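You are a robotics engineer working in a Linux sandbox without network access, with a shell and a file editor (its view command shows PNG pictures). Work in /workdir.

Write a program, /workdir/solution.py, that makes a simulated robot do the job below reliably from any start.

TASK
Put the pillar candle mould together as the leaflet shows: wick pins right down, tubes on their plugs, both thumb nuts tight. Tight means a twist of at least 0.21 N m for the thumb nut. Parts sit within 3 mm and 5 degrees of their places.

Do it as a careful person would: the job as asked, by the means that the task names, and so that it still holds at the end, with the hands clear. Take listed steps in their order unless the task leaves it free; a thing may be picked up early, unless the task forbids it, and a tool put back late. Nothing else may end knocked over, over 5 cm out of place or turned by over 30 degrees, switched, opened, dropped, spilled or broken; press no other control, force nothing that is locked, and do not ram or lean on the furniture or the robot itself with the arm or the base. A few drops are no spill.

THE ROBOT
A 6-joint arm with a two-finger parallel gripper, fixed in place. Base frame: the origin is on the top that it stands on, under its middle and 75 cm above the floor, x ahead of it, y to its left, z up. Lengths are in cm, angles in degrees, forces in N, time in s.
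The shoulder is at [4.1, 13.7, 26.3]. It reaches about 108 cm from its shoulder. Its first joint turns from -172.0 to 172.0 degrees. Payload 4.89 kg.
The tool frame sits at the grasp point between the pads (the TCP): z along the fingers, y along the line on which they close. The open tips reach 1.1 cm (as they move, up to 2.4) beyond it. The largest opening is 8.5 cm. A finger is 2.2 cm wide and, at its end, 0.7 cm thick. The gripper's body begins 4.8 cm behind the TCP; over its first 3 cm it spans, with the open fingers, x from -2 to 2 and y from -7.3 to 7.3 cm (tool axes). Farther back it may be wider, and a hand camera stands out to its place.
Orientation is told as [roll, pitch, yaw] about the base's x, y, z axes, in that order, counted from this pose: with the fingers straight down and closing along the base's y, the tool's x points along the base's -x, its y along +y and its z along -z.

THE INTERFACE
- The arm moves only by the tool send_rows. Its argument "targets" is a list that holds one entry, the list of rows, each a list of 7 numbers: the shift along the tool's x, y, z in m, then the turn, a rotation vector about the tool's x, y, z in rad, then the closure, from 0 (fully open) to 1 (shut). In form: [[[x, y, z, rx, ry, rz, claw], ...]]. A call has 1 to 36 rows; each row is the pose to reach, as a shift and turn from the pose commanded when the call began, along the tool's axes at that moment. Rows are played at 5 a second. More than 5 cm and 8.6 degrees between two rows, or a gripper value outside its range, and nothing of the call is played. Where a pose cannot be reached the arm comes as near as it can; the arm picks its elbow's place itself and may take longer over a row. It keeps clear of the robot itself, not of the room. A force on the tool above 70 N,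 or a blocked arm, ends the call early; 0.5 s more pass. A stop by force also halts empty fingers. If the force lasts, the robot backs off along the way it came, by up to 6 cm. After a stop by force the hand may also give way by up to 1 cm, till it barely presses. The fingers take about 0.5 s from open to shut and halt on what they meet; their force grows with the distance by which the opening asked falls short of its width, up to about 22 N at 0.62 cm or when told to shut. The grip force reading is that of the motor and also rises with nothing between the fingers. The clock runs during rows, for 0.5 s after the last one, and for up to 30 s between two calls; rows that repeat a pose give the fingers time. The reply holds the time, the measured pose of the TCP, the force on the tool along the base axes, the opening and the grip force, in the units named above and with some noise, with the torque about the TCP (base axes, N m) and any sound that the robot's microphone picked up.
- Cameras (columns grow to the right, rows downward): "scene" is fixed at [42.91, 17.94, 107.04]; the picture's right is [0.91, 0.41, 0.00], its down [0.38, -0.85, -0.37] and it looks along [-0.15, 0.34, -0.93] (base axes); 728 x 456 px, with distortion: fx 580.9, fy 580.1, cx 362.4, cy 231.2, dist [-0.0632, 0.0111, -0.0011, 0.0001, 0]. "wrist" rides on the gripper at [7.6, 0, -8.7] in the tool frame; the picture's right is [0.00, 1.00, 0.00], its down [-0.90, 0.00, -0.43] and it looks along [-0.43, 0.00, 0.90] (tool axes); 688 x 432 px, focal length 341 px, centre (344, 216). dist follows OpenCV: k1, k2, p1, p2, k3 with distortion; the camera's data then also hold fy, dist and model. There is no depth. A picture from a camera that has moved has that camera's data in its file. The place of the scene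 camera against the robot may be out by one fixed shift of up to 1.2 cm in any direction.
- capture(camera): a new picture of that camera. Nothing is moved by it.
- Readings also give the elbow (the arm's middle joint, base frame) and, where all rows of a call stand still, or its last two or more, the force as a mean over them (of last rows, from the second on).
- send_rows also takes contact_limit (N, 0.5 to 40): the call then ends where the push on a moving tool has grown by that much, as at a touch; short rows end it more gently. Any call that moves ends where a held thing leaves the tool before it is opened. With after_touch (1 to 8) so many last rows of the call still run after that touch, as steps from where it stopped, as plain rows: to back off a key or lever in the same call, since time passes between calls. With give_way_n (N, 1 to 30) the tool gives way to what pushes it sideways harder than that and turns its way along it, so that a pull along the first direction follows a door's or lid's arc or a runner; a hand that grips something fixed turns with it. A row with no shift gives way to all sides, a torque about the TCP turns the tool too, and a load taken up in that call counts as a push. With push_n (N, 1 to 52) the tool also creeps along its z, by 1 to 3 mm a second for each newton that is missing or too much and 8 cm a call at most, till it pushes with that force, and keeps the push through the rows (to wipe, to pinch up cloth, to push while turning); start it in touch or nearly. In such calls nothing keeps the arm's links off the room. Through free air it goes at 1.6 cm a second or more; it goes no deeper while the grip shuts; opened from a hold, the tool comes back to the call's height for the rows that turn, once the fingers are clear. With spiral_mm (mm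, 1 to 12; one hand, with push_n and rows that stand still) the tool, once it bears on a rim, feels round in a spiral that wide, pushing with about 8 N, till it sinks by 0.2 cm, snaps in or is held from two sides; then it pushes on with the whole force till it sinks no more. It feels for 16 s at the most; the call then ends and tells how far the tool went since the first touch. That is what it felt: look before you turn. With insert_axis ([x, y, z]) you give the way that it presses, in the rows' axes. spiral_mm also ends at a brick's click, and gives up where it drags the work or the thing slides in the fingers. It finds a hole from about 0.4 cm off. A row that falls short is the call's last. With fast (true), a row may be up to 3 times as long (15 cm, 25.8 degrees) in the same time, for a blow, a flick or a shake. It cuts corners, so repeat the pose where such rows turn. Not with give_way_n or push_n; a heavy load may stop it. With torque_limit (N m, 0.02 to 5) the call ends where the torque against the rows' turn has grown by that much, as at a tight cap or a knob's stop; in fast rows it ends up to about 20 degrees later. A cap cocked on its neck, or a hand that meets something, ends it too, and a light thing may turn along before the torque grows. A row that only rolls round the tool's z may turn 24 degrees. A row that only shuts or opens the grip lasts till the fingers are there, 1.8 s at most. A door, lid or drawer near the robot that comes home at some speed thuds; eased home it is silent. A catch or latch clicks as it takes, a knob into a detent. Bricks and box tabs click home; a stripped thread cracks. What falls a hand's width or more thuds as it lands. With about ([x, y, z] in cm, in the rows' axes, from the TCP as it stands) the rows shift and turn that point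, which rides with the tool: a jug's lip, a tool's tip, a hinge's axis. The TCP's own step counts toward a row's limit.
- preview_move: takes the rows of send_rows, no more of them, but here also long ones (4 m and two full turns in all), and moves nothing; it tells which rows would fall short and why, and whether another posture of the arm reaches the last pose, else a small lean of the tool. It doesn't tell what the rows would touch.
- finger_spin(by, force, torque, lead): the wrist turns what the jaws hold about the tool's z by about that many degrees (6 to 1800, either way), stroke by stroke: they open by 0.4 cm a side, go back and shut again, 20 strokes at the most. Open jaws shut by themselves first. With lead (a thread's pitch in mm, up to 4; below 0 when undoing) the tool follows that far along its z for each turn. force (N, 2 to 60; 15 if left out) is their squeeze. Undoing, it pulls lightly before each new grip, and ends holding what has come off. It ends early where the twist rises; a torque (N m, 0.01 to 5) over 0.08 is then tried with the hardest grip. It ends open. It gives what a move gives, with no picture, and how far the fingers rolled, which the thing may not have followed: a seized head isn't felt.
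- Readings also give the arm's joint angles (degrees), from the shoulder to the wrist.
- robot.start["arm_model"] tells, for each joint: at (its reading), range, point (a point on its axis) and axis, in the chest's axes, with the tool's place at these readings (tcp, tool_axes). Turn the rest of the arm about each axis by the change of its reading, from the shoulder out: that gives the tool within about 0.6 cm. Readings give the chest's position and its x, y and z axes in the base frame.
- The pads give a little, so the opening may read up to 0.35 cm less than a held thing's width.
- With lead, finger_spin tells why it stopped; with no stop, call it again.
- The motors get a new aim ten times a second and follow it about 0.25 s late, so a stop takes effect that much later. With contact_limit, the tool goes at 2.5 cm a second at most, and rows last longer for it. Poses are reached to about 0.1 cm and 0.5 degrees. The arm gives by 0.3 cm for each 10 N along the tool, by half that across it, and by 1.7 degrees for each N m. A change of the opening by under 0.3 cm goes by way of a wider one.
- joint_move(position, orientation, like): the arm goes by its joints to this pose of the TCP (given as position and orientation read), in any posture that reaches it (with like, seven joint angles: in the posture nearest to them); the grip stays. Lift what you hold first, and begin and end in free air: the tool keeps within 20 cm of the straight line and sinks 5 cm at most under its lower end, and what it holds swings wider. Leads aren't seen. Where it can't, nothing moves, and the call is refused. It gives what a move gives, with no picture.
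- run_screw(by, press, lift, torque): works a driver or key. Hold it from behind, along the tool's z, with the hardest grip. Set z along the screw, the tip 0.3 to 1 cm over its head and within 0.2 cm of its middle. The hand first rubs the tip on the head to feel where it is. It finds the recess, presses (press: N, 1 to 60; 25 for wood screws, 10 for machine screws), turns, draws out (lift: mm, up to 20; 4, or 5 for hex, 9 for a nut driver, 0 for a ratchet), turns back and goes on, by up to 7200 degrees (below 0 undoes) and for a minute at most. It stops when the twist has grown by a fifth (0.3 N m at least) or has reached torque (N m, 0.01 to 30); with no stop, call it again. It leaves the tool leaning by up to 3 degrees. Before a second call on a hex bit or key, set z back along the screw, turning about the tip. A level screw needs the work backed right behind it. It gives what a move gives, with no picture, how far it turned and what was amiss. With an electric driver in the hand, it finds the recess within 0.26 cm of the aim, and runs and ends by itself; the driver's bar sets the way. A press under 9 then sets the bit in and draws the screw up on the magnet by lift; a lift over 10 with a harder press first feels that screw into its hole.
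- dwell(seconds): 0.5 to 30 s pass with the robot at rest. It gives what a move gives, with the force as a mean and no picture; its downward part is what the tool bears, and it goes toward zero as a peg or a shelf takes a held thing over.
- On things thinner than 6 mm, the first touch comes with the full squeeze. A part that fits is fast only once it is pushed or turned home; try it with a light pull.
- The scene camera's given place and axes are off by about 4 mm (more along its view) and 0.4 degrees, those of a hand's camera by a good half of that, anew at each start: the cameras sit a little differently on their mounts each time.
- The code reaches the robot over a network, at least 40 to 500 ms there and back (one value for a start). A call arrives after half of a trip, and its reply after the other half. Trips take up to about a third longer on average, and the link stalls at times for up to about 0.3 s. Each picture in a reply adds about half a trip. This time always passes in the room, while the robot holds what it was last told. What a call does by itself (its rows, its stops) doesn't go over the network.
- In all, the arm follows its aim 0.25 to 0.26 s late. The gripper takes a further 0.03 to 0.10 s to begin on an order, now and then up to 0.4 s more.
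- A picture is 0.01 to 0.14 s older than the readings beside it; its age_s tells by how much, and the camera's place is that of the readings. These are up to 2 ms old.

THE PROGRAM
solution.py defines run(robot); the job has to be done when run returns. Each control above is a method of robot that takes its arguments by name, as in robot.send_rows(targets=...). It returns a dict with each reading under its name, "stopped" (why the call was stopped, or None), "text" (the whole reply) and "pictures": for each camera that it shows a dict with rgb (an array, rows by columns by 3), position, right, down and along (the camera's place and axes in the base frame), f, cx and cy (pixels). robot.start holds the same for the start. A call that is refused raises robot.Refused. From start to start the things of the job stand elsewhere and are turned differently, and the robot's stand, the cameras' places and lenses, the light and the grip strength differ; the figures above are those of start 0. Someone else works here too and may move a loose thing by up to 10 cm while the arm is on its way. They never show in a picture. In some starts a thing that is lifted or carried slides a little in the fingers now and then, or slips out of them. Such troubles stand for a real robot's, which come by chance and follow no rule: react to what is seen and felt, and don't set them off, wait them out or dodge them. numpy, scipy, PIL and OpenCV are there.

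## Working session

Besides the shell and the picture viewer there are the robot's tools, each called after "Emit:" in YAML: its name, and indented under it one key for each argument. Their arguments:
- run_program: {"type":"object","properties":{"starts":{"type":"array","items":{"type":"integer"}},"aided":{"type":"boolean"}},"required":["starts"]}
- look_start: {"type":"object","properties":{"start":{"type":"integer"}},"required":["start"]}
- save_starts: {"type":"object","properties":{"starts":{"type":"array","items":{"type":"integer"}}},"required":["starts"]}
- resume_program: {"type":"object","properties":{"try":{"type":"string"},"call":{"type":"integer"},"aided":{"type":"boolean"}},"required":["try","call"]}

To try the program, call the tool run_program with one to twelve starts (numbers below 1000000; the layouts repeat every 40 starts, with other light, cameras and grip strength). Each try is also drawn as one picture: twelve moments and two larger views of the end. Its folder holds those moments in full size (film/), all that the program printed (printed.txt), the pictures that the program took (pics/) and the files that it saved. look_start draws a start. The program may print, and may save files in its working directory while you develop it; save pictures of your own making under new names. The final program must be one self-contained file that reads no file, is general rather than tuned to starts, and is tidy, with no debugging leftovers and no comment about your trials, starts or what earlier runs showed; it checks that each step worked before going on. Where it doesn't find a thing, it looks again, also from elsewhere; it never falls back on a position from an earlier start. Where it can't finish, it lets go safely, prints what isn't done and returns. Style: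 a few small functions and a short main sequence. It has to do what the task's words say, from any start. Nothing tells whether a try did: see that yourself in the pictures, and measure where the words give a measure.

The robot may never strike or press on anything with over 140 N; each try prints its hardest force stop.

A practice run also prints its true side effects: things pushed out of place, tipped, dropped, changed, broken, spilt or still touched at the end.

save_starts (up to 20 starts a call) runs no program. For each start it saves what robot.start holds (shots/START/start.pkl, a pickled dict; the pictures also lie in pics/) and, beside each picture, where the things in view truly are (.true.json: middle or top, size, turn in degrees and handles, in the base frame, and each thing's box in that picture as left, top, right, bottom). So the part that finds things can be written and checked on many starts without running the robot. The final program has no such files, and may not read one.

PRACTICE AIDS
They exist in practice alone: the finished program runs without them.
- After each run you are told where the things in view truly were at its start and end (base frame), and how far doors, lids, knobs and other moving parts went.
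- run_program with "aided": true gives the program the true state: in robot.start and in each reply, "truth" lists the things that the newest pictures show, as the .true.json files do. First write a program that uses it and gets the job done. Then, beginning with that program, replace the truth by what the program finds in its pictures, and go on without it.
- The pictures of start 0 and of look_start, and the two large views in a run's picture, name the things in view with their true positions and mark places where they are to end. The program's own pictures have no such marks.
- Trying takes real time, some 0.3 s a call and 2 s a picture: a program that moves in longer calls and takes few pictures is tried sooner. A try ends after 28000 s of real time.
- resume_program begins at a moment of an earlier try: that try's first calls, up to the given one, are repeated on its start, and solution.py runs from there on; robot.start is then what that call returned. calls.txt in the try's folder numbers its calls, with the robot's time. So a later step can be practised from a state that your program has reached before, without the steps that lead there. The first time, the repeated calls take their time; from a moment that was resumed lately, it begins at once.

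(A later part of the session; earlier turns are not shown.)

View /workdir/m0.png

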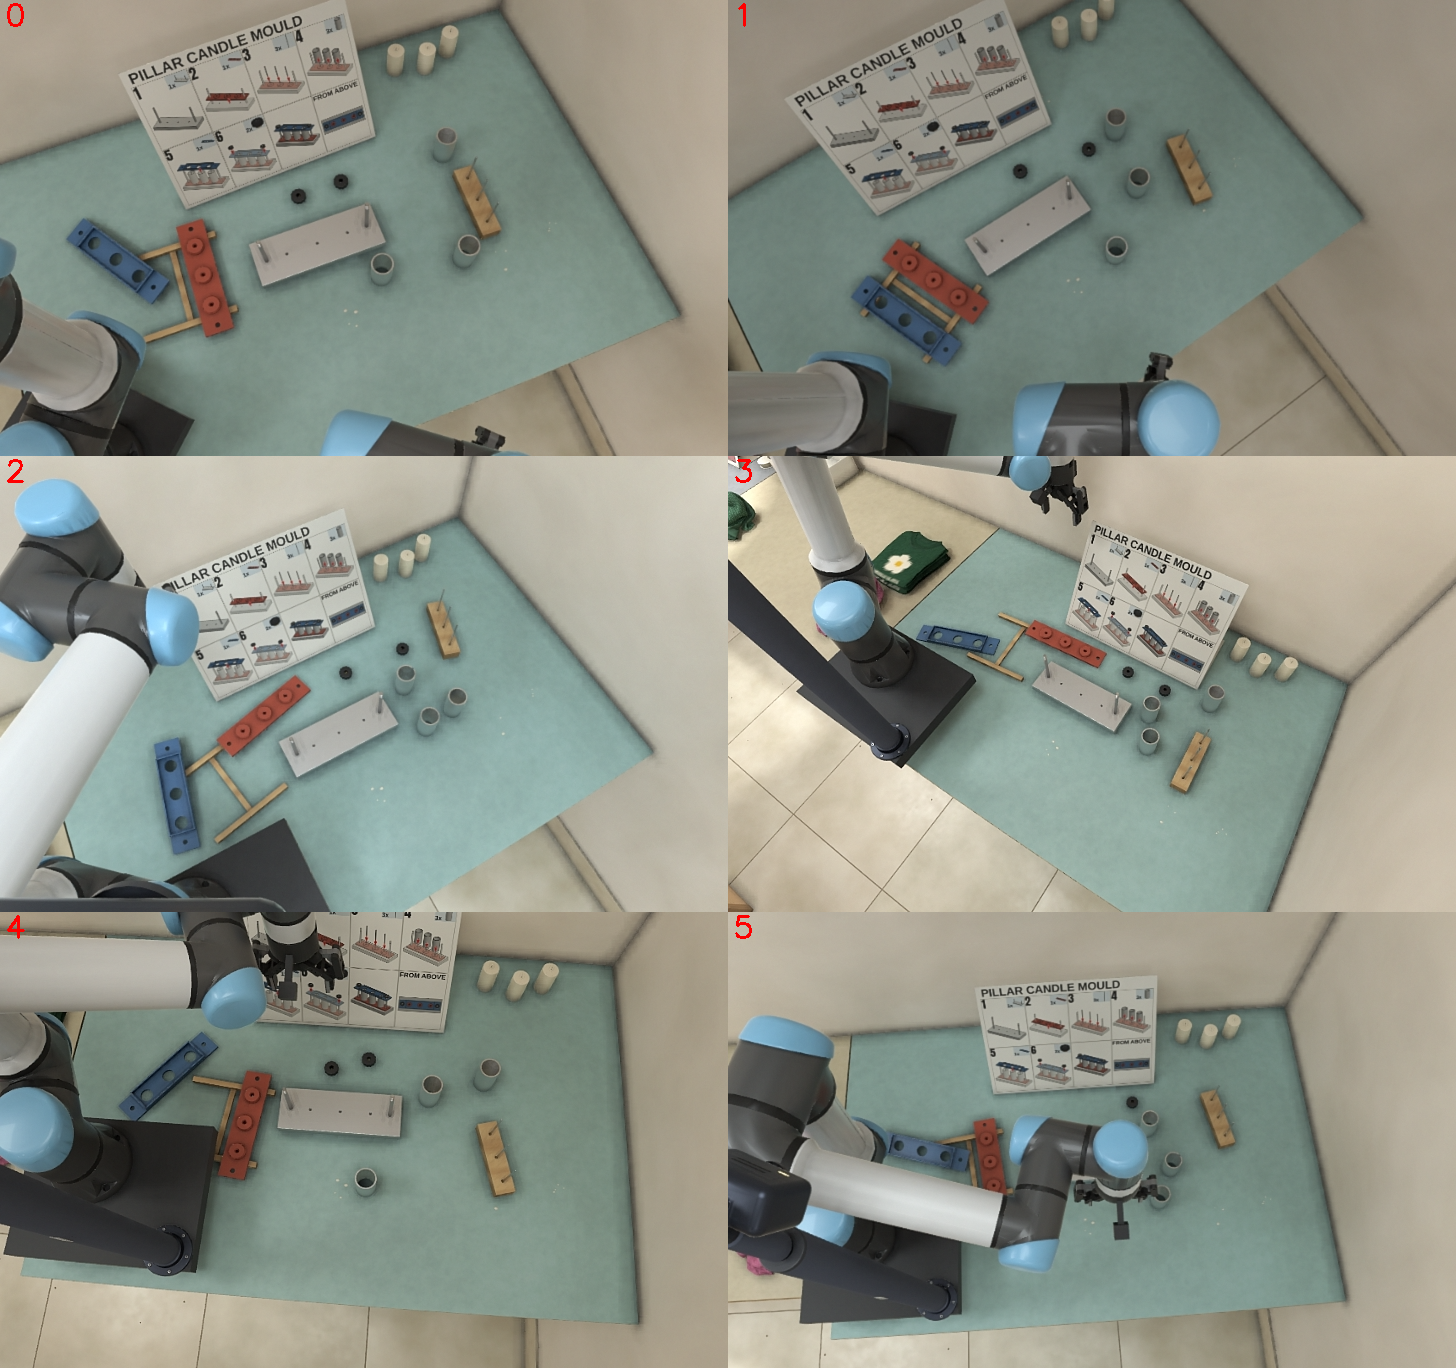

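View /workdir/m1.png

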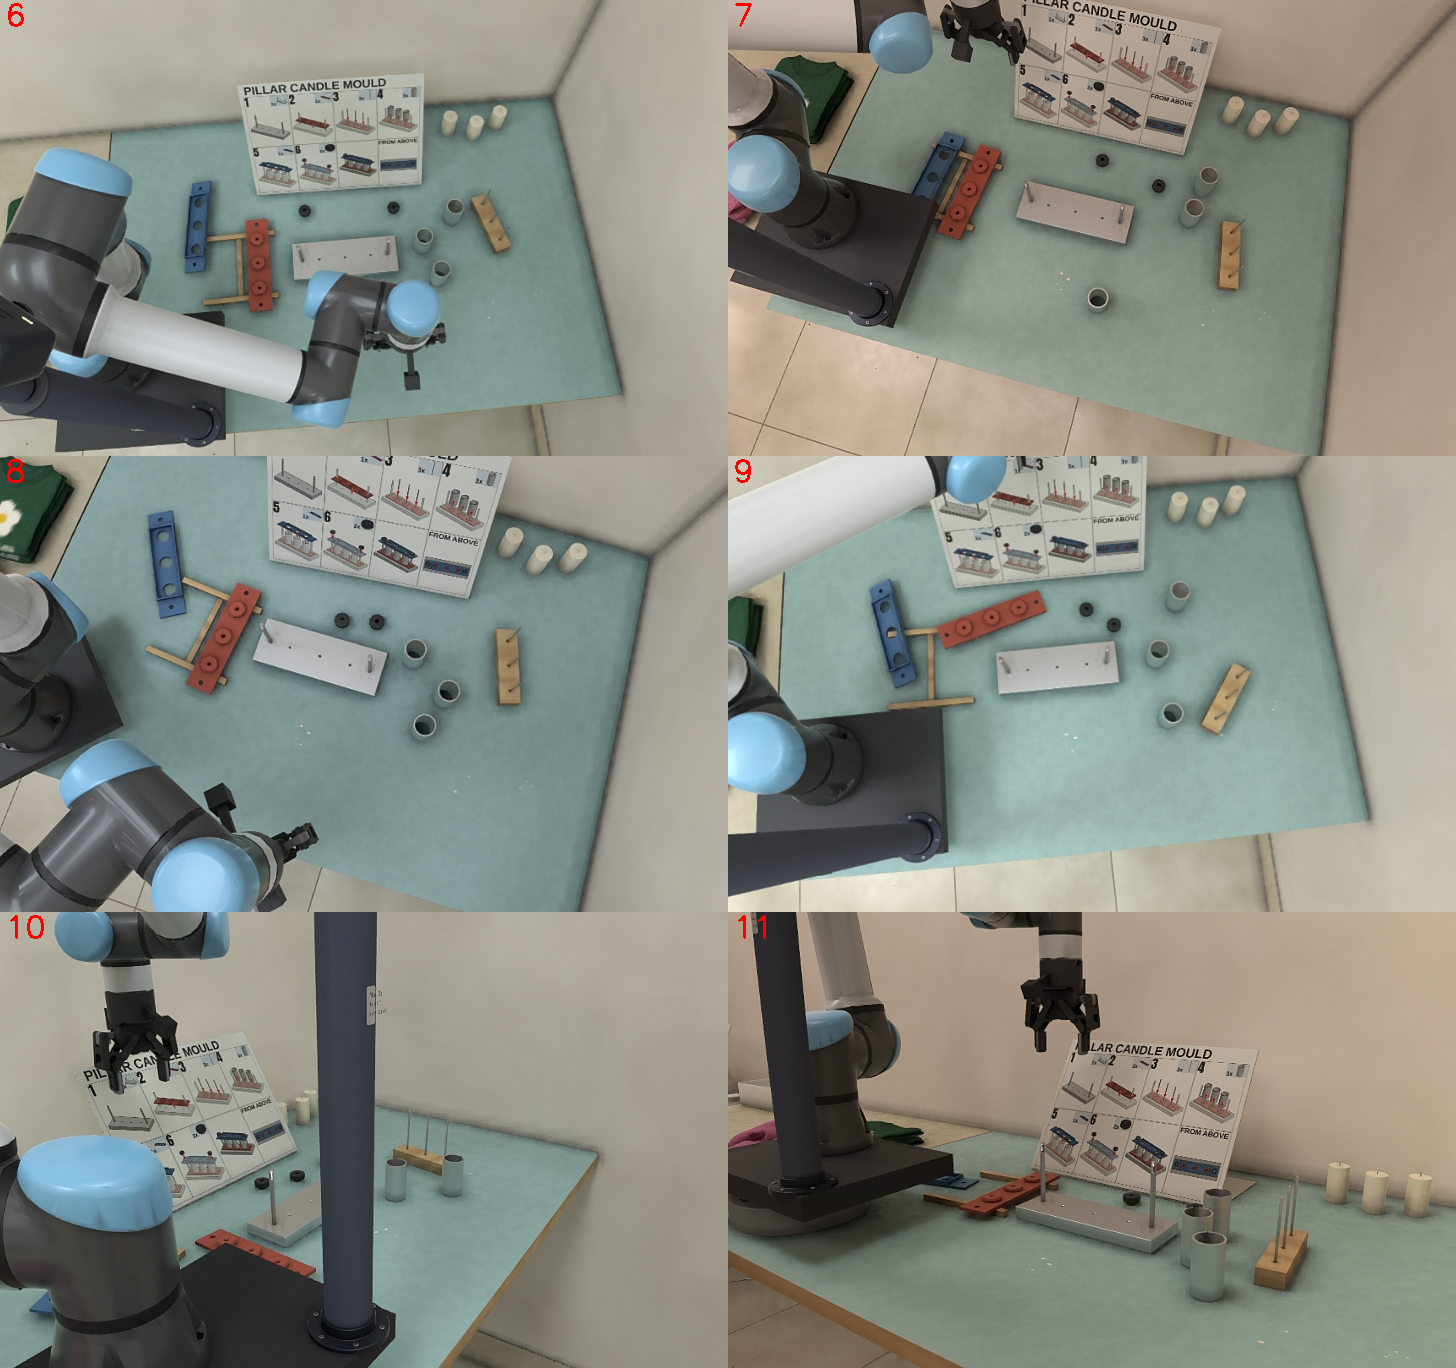

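View /workdir/m2.png

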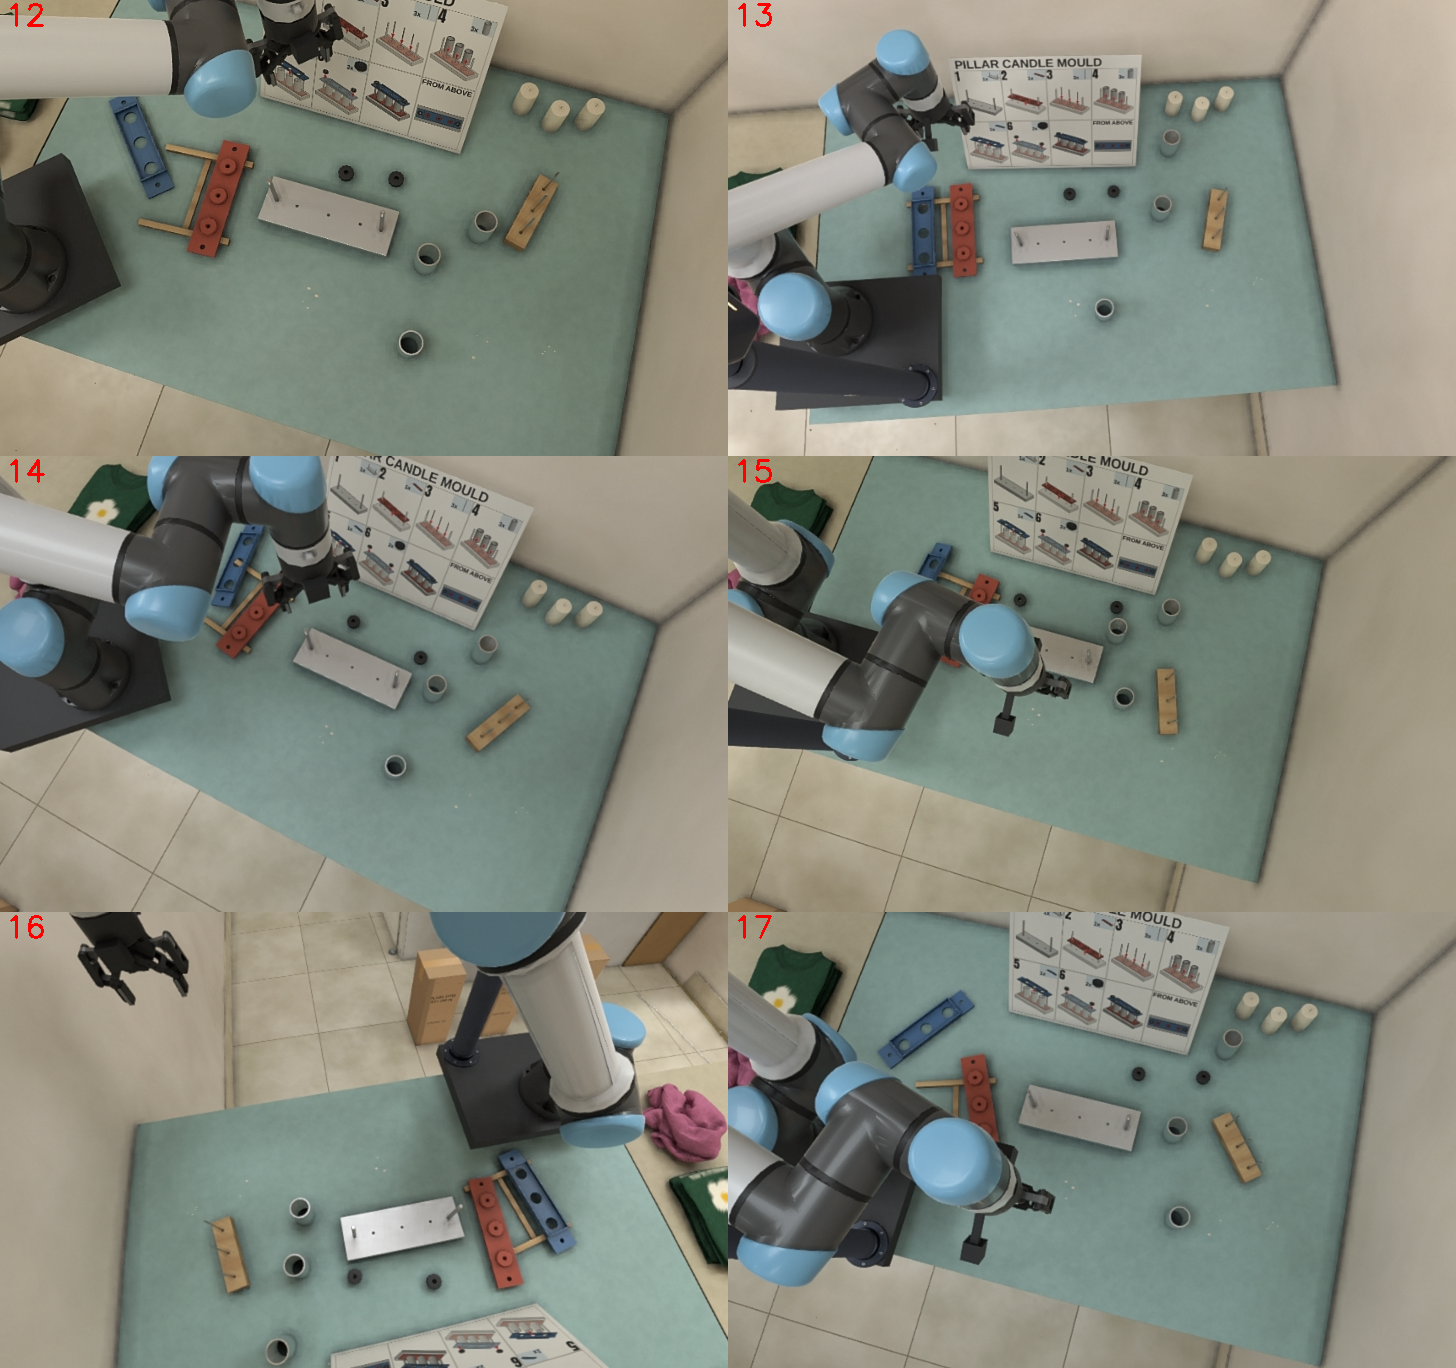

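View /workdir/m3.png

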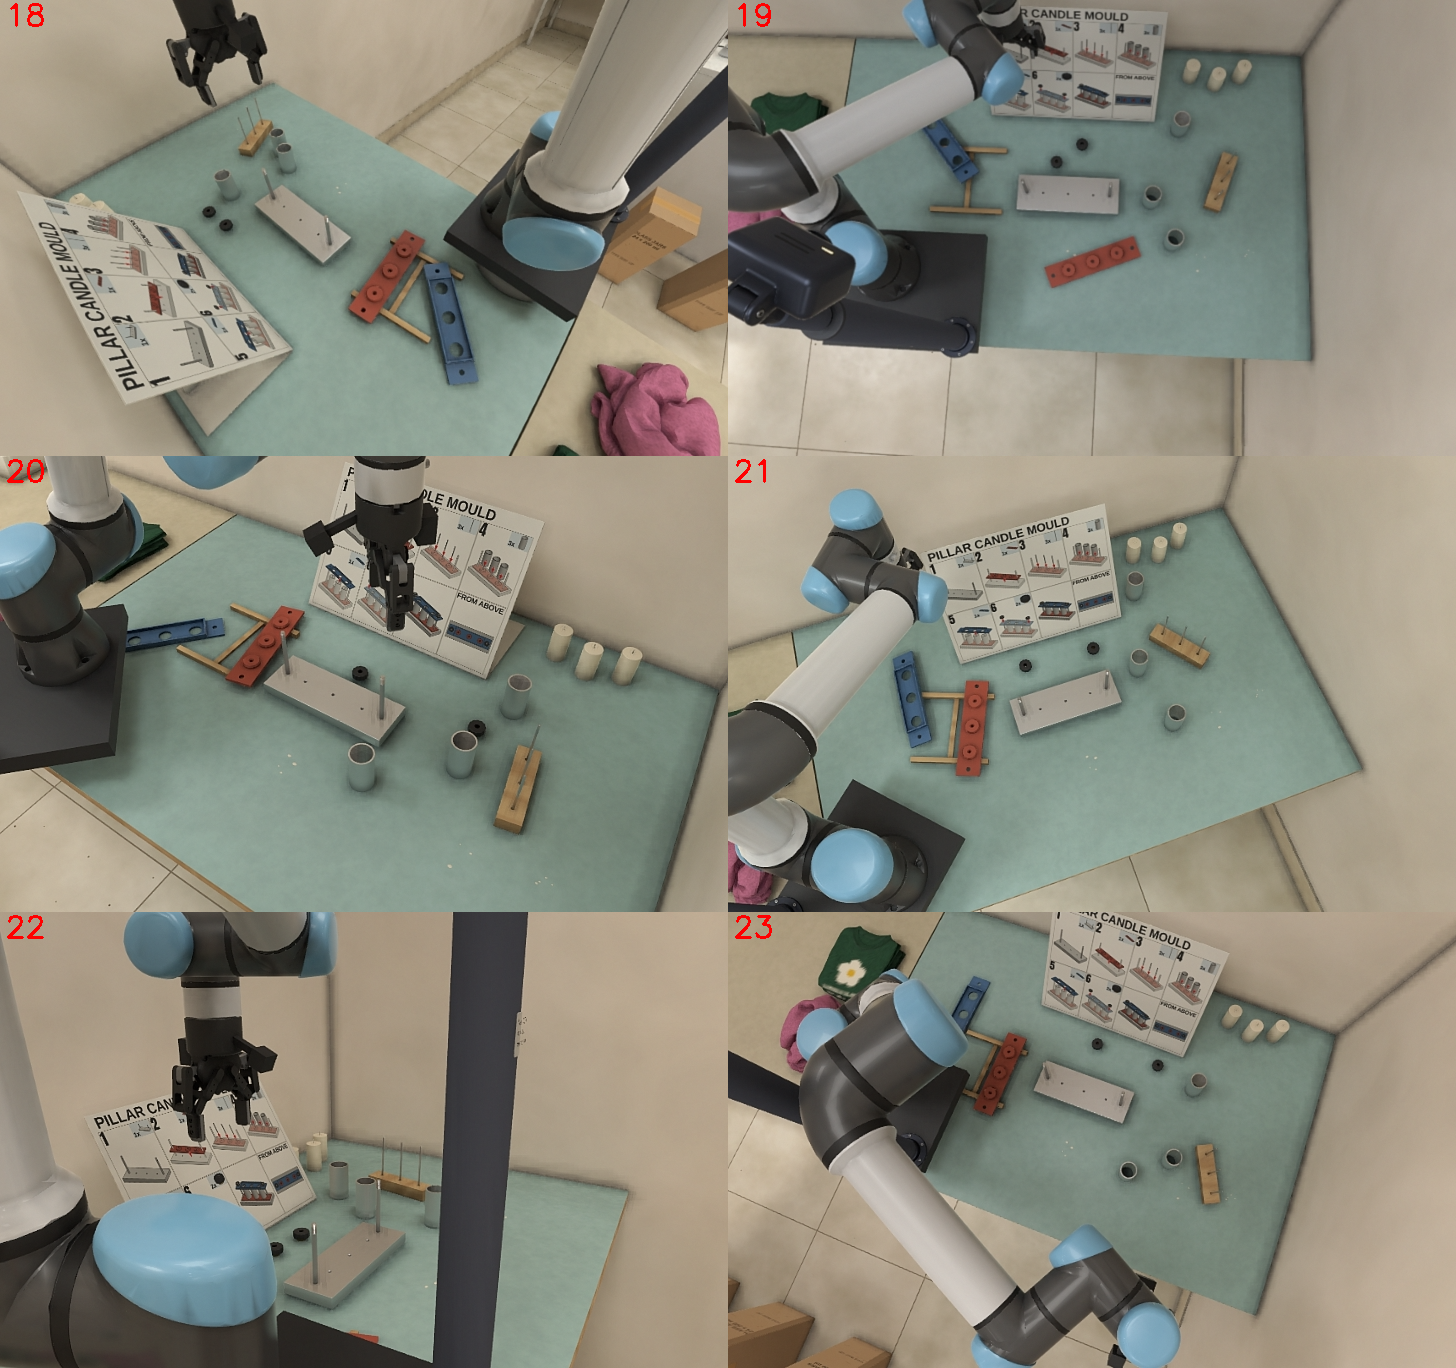

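View /workdir/m4.png

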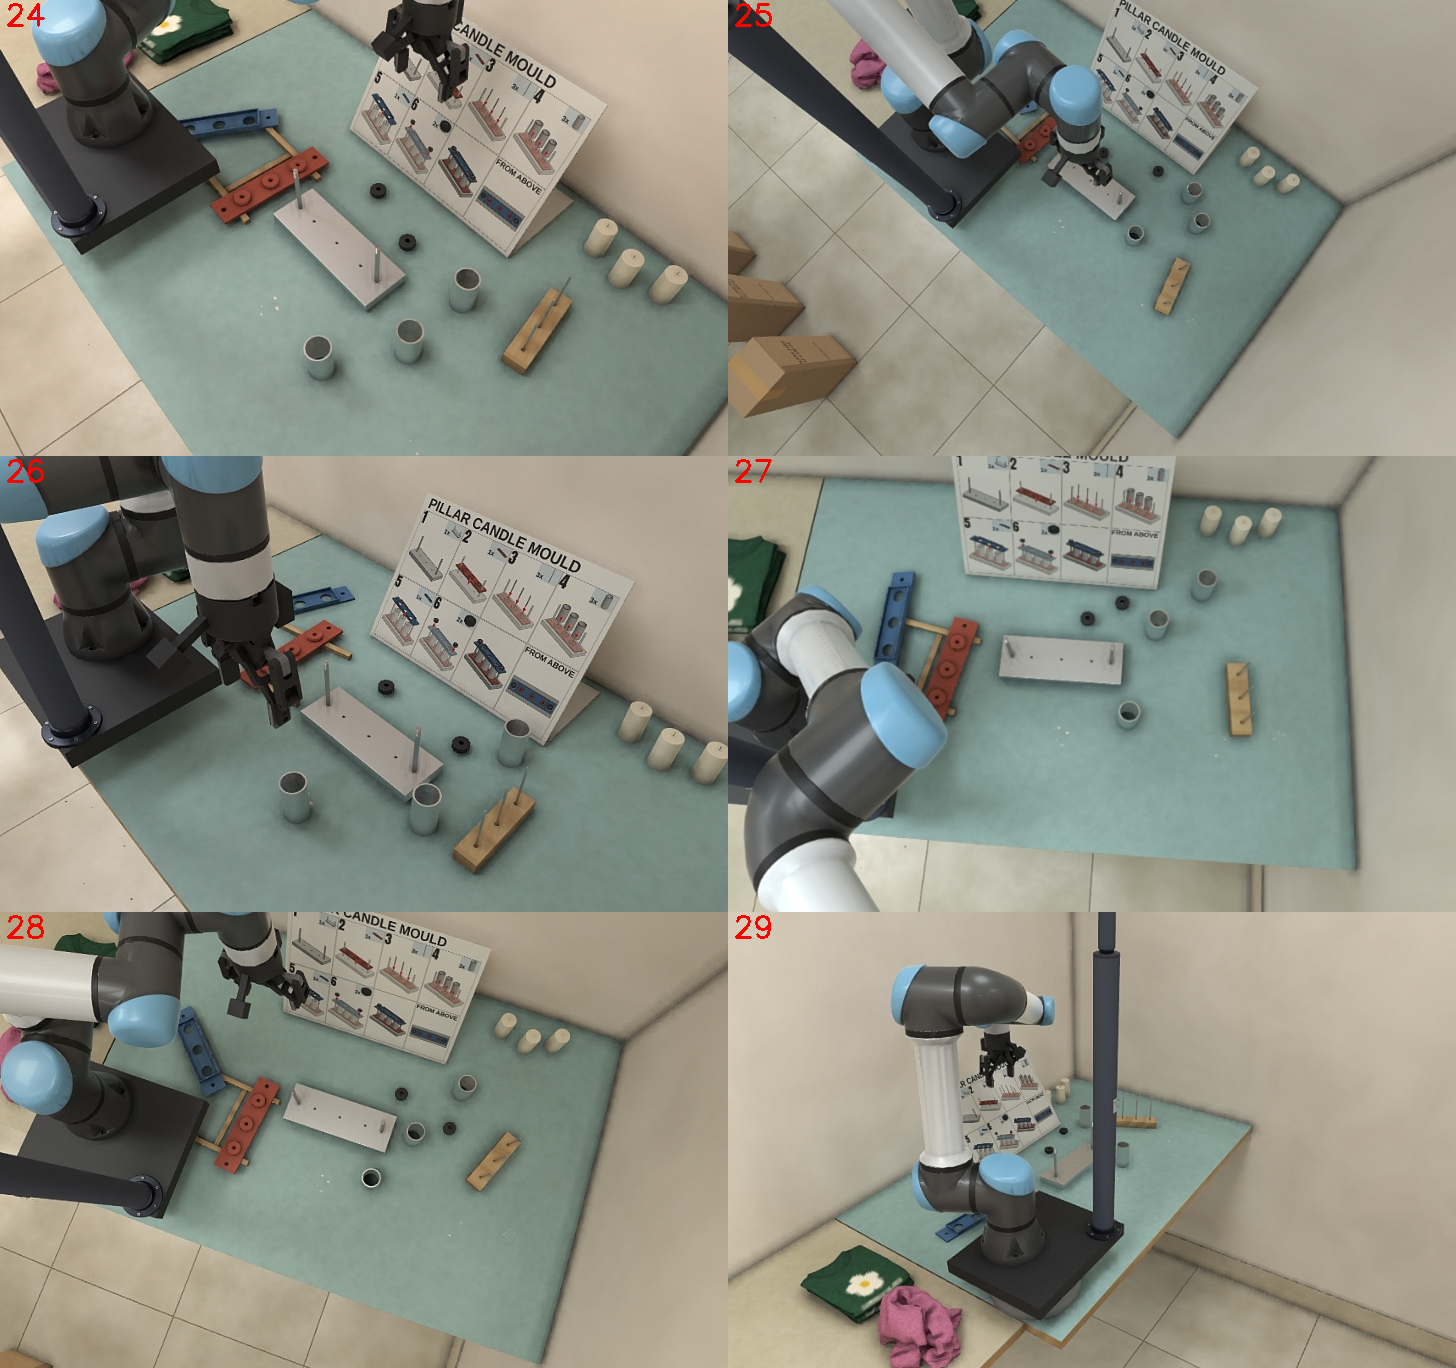

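View /workdir/m5.png

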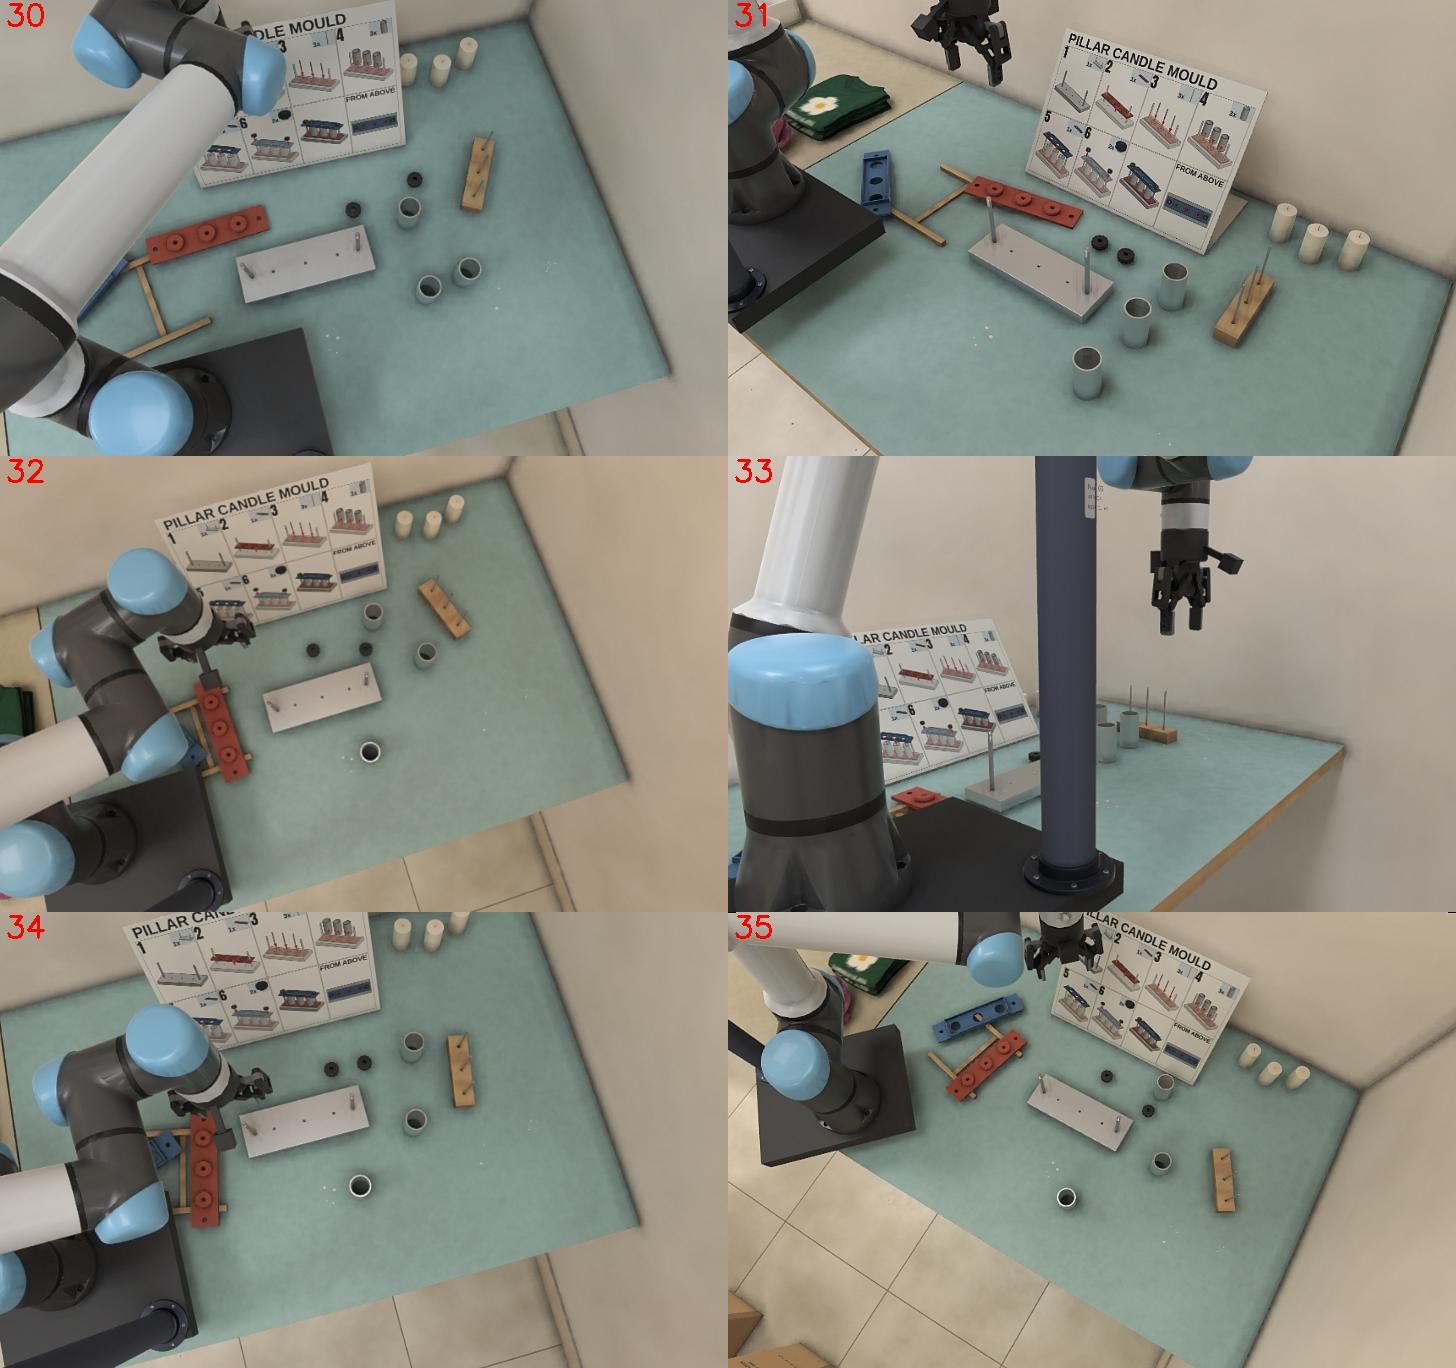

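View /workdir/m6.png

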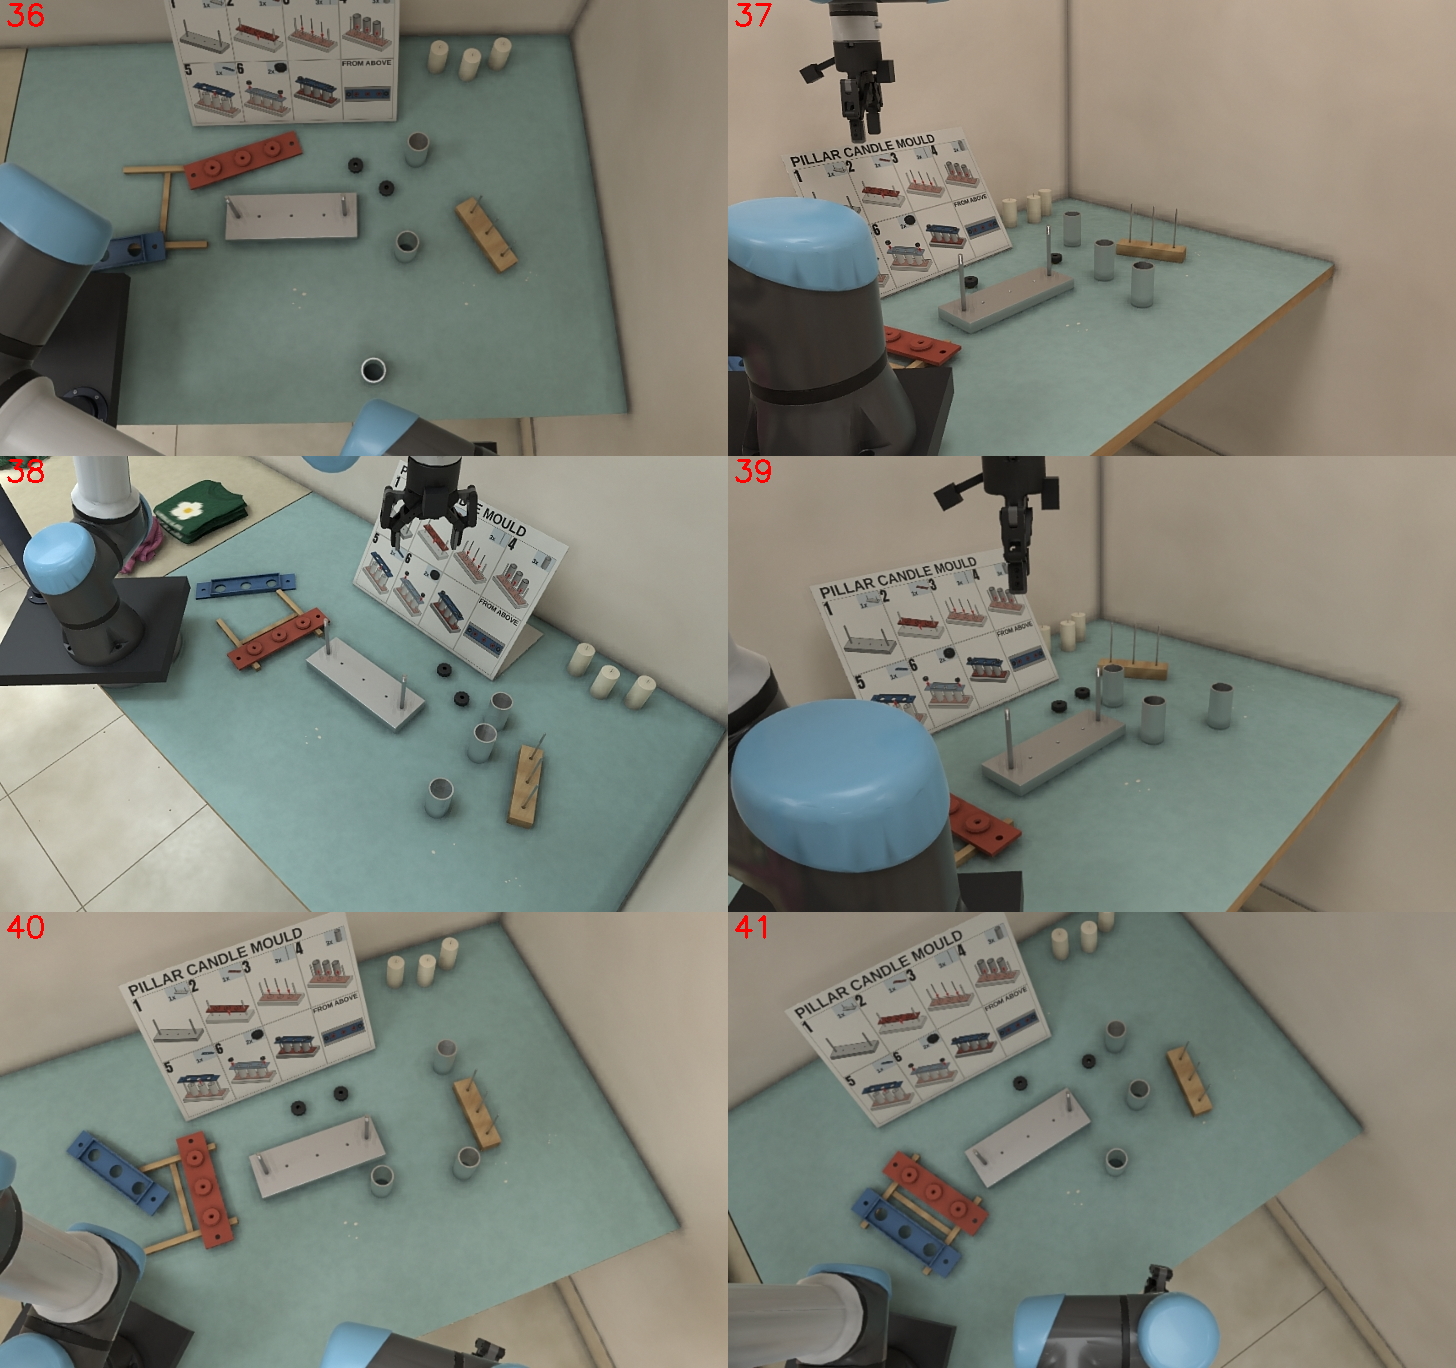

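```bash
cd /workdir; python -c "
import pickle, numpy as np, json
np.set_printoptions(precision=0,suppress=True)
for i in range(40):
    s=pickle.load(open(f'shots/{i}/start.pkl','rb'))
    T=json.load(open(f'shots/{i}/pics/000_scene.true.json'))['things']
    c=s['pictures']['scene']
    hit=c['position']-c['along']*c['position'][2]/c['along'][2]
    d={}
    for t in T: d.setdefault(t['name'],[]).append(t)
    f=lambda n:' '.join(f\"{t['centre']} y{t['yaw']:.0f} t{t['tilt']}\" for t in d.get(n,[]))
    print(i,np.array(s['position']),s['orientation'][2],'ch',s['chest position'][2],'cam',c['position'],hit[:2],'R',f('red sealing pad'),'B',f('blue pouring plate'),len(T))
"
```

```text
0 [55. 20. 31.] 0.0 ch 26.3 cam [ 43.  18. 107.] [25. 57.] R [2.0, 36.5, 1.9] y134 t0 B [-15.5, 32.3, 1.7] y-10 t6 10
1 [46. 22. 26.] 0.0 ch 26.29 cam [ 37.  25. 104.] [32. 53.] R [3.1, 36.3, 1.9] y157 t0 B [-0.6, 27.5, 1.9] y157 t0 10
2 [ 45. -16.  35.] 0.0 ch 26.3 cam [ -5. -27. 102.] [ 36. -50.] R [40.0, -27.2, 1.4] y107 t4 B [32.4, -3.2, 1.7] y-11 t5 13
3 [ 57. -21.  28.] 0.0 ch 26.29 cam [-15. -74.  96.] [ 32. -45.] R [39.8, -31.9, 1.5] y95 t4 B [25.3, -4.2, 0.7] y-72 t0 12
4 [ 36. -38.  27.] 0.0 ch 26.3 cam [-17. -52. 106.] [ 17. -49.] R [19.0, -25.3, 1.9] y-7 t0 B [29.0, -6.9, 0.7] y-39 t0 13
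5 [  5. -56.  35.] -0.1 ch 26.29 cam [-21. -51. 139.] [ 29. -54.] R [24.6, -27.7, 1.9] y8 t0 B [29.0, -10.4, 1.4] y73 t16 11
6 [  2. -59.  27.] 0.0 ch 26.3 cam [-17. -50. 135.] [ 36. -55.] R [28.1, -28.8, 1.9] y1 t0 B [39.7, -13.7, 1.5] y177 t18 11
7 [ 39. -30.  29.] 0.0 ch 26.29 cam [-13. -62. 102.] [ 21. -53.] R [22.0, -25.0, 1.9] y-6 t0 B [22.9, -15.5, 1.9] y-6 t0 13
8 [48. 31. 32.] 0.0 ch 26.3 cam [ 48.  45. 105.] [27. 56.] R [6.3, 36.1, 1.9] y129 t0 B [-15.0, 32.0, 0.7] y-16 t0 10
9 [ 50. -38.  33.] 0.0 ch 26.29 cam [ -6. -48. 107.] [ 18. -51.] R [35.3, -31.6, 1.5] y-72 t4 B [34.4, -9.7, 1.4] y13 t17 13
10 [ 45. -33.  26.] 0.0 ch 26.31 cam [-38.  26.  53.] [ 34. -84.] R [20.2, -31.1, 1.6] y175 t5 B [25.8, -10.4, 1.9] y25 t0 12
11 [ 35. -30.  27.] 0.0 ch 26.29 cam [-49. -92.  36.] [ 74. -12.] R [25.5, -25.5, 1.9] y5 t0 B [23.9, -2.3, 0.7] y-77 t0 13
12 [ 3. 55. 27.] 0.0 ch 26.3 cam [ 53.  40. 106.] [24. 56.] R [5.7, 34.5, 1.9] y139 t0 B [-13.0, 25.2, 0.7] y-1 t0 13
13 [ 41. -27.  27.] 0.0 ch 26.31 cam [-15. -53. 135.] [ 26. -56.] R [27.9, -25.5, 1.9] y2 t0 B [27.6, -16.0, 1.9] y2 t0 13
14 [16. 47. 31.] 0.0 ch 26.31 cam [52. 43. 99.] [24. 53.] R [-0.8, 34.7, 1.9] y125 t0 B [-15.8, 33.9, 1.4] y-36 t17 13
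15 [ 11. -53.  28.] 0.0 ch 26.3 cam [  1. -66. 104.] [ 18. -61.] R [25.1, -29.5, 1.9] y-7 t0 B [30.1, -15.6, 1.6] y-7 t22 13
16 [-13. -76.  34.] 0.0 ch 26.29 cam [ 39. -50.  74.] [  6. -43.] R [32.0, -20.2, 1.9] y-3 t0 B [27.4, -8.5, 1.9] y11 t0 10
17 [  6. -45.  34.] 0.0 ch 26.32 cam [  1. -60. 108.] [ 24. -54.] R [25.2, -27.8, 1.9] y26 t0 B [40.0, -9.8, 0.7] y144 t0 12
18 [53. 29. 32.] 0.0 ch 26.31 cam [ 6. 49. 58.] [32. 20.] R [20.0, 24.1, 1.9] y98 t0 B [5.0, 23.9, 1.3] y-43 t3 13
19 [ 49. -28.  33.] 0.0 ch 26.32 cam [-11. -47. 140.] [ 20. -46.] R [11.4, -46.4, 0.7] y112 t0 B [40.2, -7.4, 1.8] y-141 t6 13
20 [ 57. -26.  33.] 0.1 ch 26.31 cam [ 41. -83.  80.] [57. -8.] R [41.0, 5.3, 1.9] y-124 t0 B [20.6, 13.6, 0.7] y2 t0 12
21 [-15.  48.  28.] 0.0 ch 26.3 cam [ 46.   9. 131.] [22. 58.] R [2.3, 36.2, 1.9] y115 t0 B [-14.9, 36.0, 1.3] y-46 t15 13
22 [ 34. -33.  28.] 0.0 ch 26.28 cam [-23.  25.  50.] [  53. -109.] R [18.4, -26.7, 1.9] y19 t0 B [22.5, -12.4, 1.9] y-11 t0 13
23 [-19. -75.  27.] 0.0 ch 26.3 cam [ -9. -64. 109.] [ 12. -56.] R [19.7, -26.8, 1.9] y0 t0 B [32.4, -9.7, 0.7] y-1 t0 11
24 [ 42. -44.  27.] 0.0 ch 26.29 cam [-11. -91.  85.] [ 30. -44.] R [22.5, -25.7, 1.9] y-3 t0 B [23.9, -5.5, 1.3] y-32 t5 15
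25 [ 16. -43.  29.] 0.0 ch 26.3 cam [ -7. -65. 108.] [ 12. -49.] R [26.1, -19.7, 1.9] y-5 t0 B [35.5, -1.7, 1.3] y-129 t13 13
26 [  5. -49.  30.] -0.1 ch 26.28 cam [-18. -90.  74.] [ 36. -34.] R [32.6, -18.3, 1.9] y-176 t0 B [44.9, -5.4, 0.7] y160 t0 12
27 [-36. -69.  43.] 0.0 ch 26.32 cam [-15. -58. 116.] [ 18. -56.] R [18.9, -26.4, 1.9] y-12 t0 B [28.8, -13.0, 1.4] y179 t17 10
28 [ 33. -34.  32.] 0.1 ch 26.31 cam [  0. -63. 107.] [ 19. -57.] R [14.1, -29.7, 1.9] y-6 t0 B [27.6, -11.2, 1.4] y45 t4 13
29 [ 42. -39.  30.] 0.0 ch 26.3 cam [-68.  79. 100.] [ 29. -68.] R [24.2, -27.5, 1.9] y-10 t0 B [30.7, -12.1, 1.0] y81 t1 12
30 [ 53. -19.  31.] 0.0 ch 26.32 cam [  1. -28. 109.] [ 33. -36.] R [38.6, -7.8, 1.5] y-86 t4 B [31.7, 19.1, 1.5] y-53 t4 12
31 [ 35. -27.  30.] 0.0 ch 26.29 cam [-23. -92.  74.] [ 43. -45.] R [40.2, -30.4, 1.5] y-76 t4 B [27.3, -1.8, 1.4] y52 t4 13
32 [ 31. -35.  26.] 0.0 ch 26.3 cam [  3. -53. 104.] [ 22. -59.] R [22.7, -26.2, 1.9] y5 t0 B [27.3, -13.7, 1.8] y29 t3 13
33 [  5. -61.  30.] -0.1 ch 26.27 cam [-42.  22.  40.] [  75. -126.] R [28.0, -30.7, 1.9] y3 t0 B [41.1, -10.5, 0.7] y126 t0 11
34 [ 23. -40.  25.] 0.0 ch 26.3 cam [ -2. -55. 107.] [ 17. -60.] R [18.5, -27.8, 1.9] y-12 t0 B [21.5, -12.0, 1.3] y112 t4 13
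35 [-0. 54. 30.] 0.0 ch 26.29 cam [ 56.  43. 105.] [26. 51.] R [0.3, 31.6, 1.9] y121 t0 B [-13.8, 32.0, 1.9] y99 t0 13
36 [-18. -75.  28.] 0.0 ch 26.3 cam [ -9. -63. 107.] [ 26. -64.] R [40.3, -39.6, 1.4] y110 t4 B [20.9, -13.4, 1.6] y-82 t12 10
37 [-5. 56. 31.] 0.0 ch 26.3 cam [ 26. -46.  47.] [35. 91.] R [1.3, 35.7, 1.9] y152 t0 B [-18.6, 30.5, 1.3] y131 t14 13
38 [ 8. 61. 33.] 0.0 ch 26.3 cam [77. 50. 85.] [12. 52.] R [-0.9, 33.2, 1.9] y126 t0 B [-19.2, 23.5, 0.7] y96 t0 12
39 [15. 42. 32.] 0.0 ch 26.28 cam [ 19. -30.  50.] [26. 78.] R [3.4, 34.9, 1.9] y139 t0 B [-6.3, 29.6, 1.9] y-36 t0 13
```

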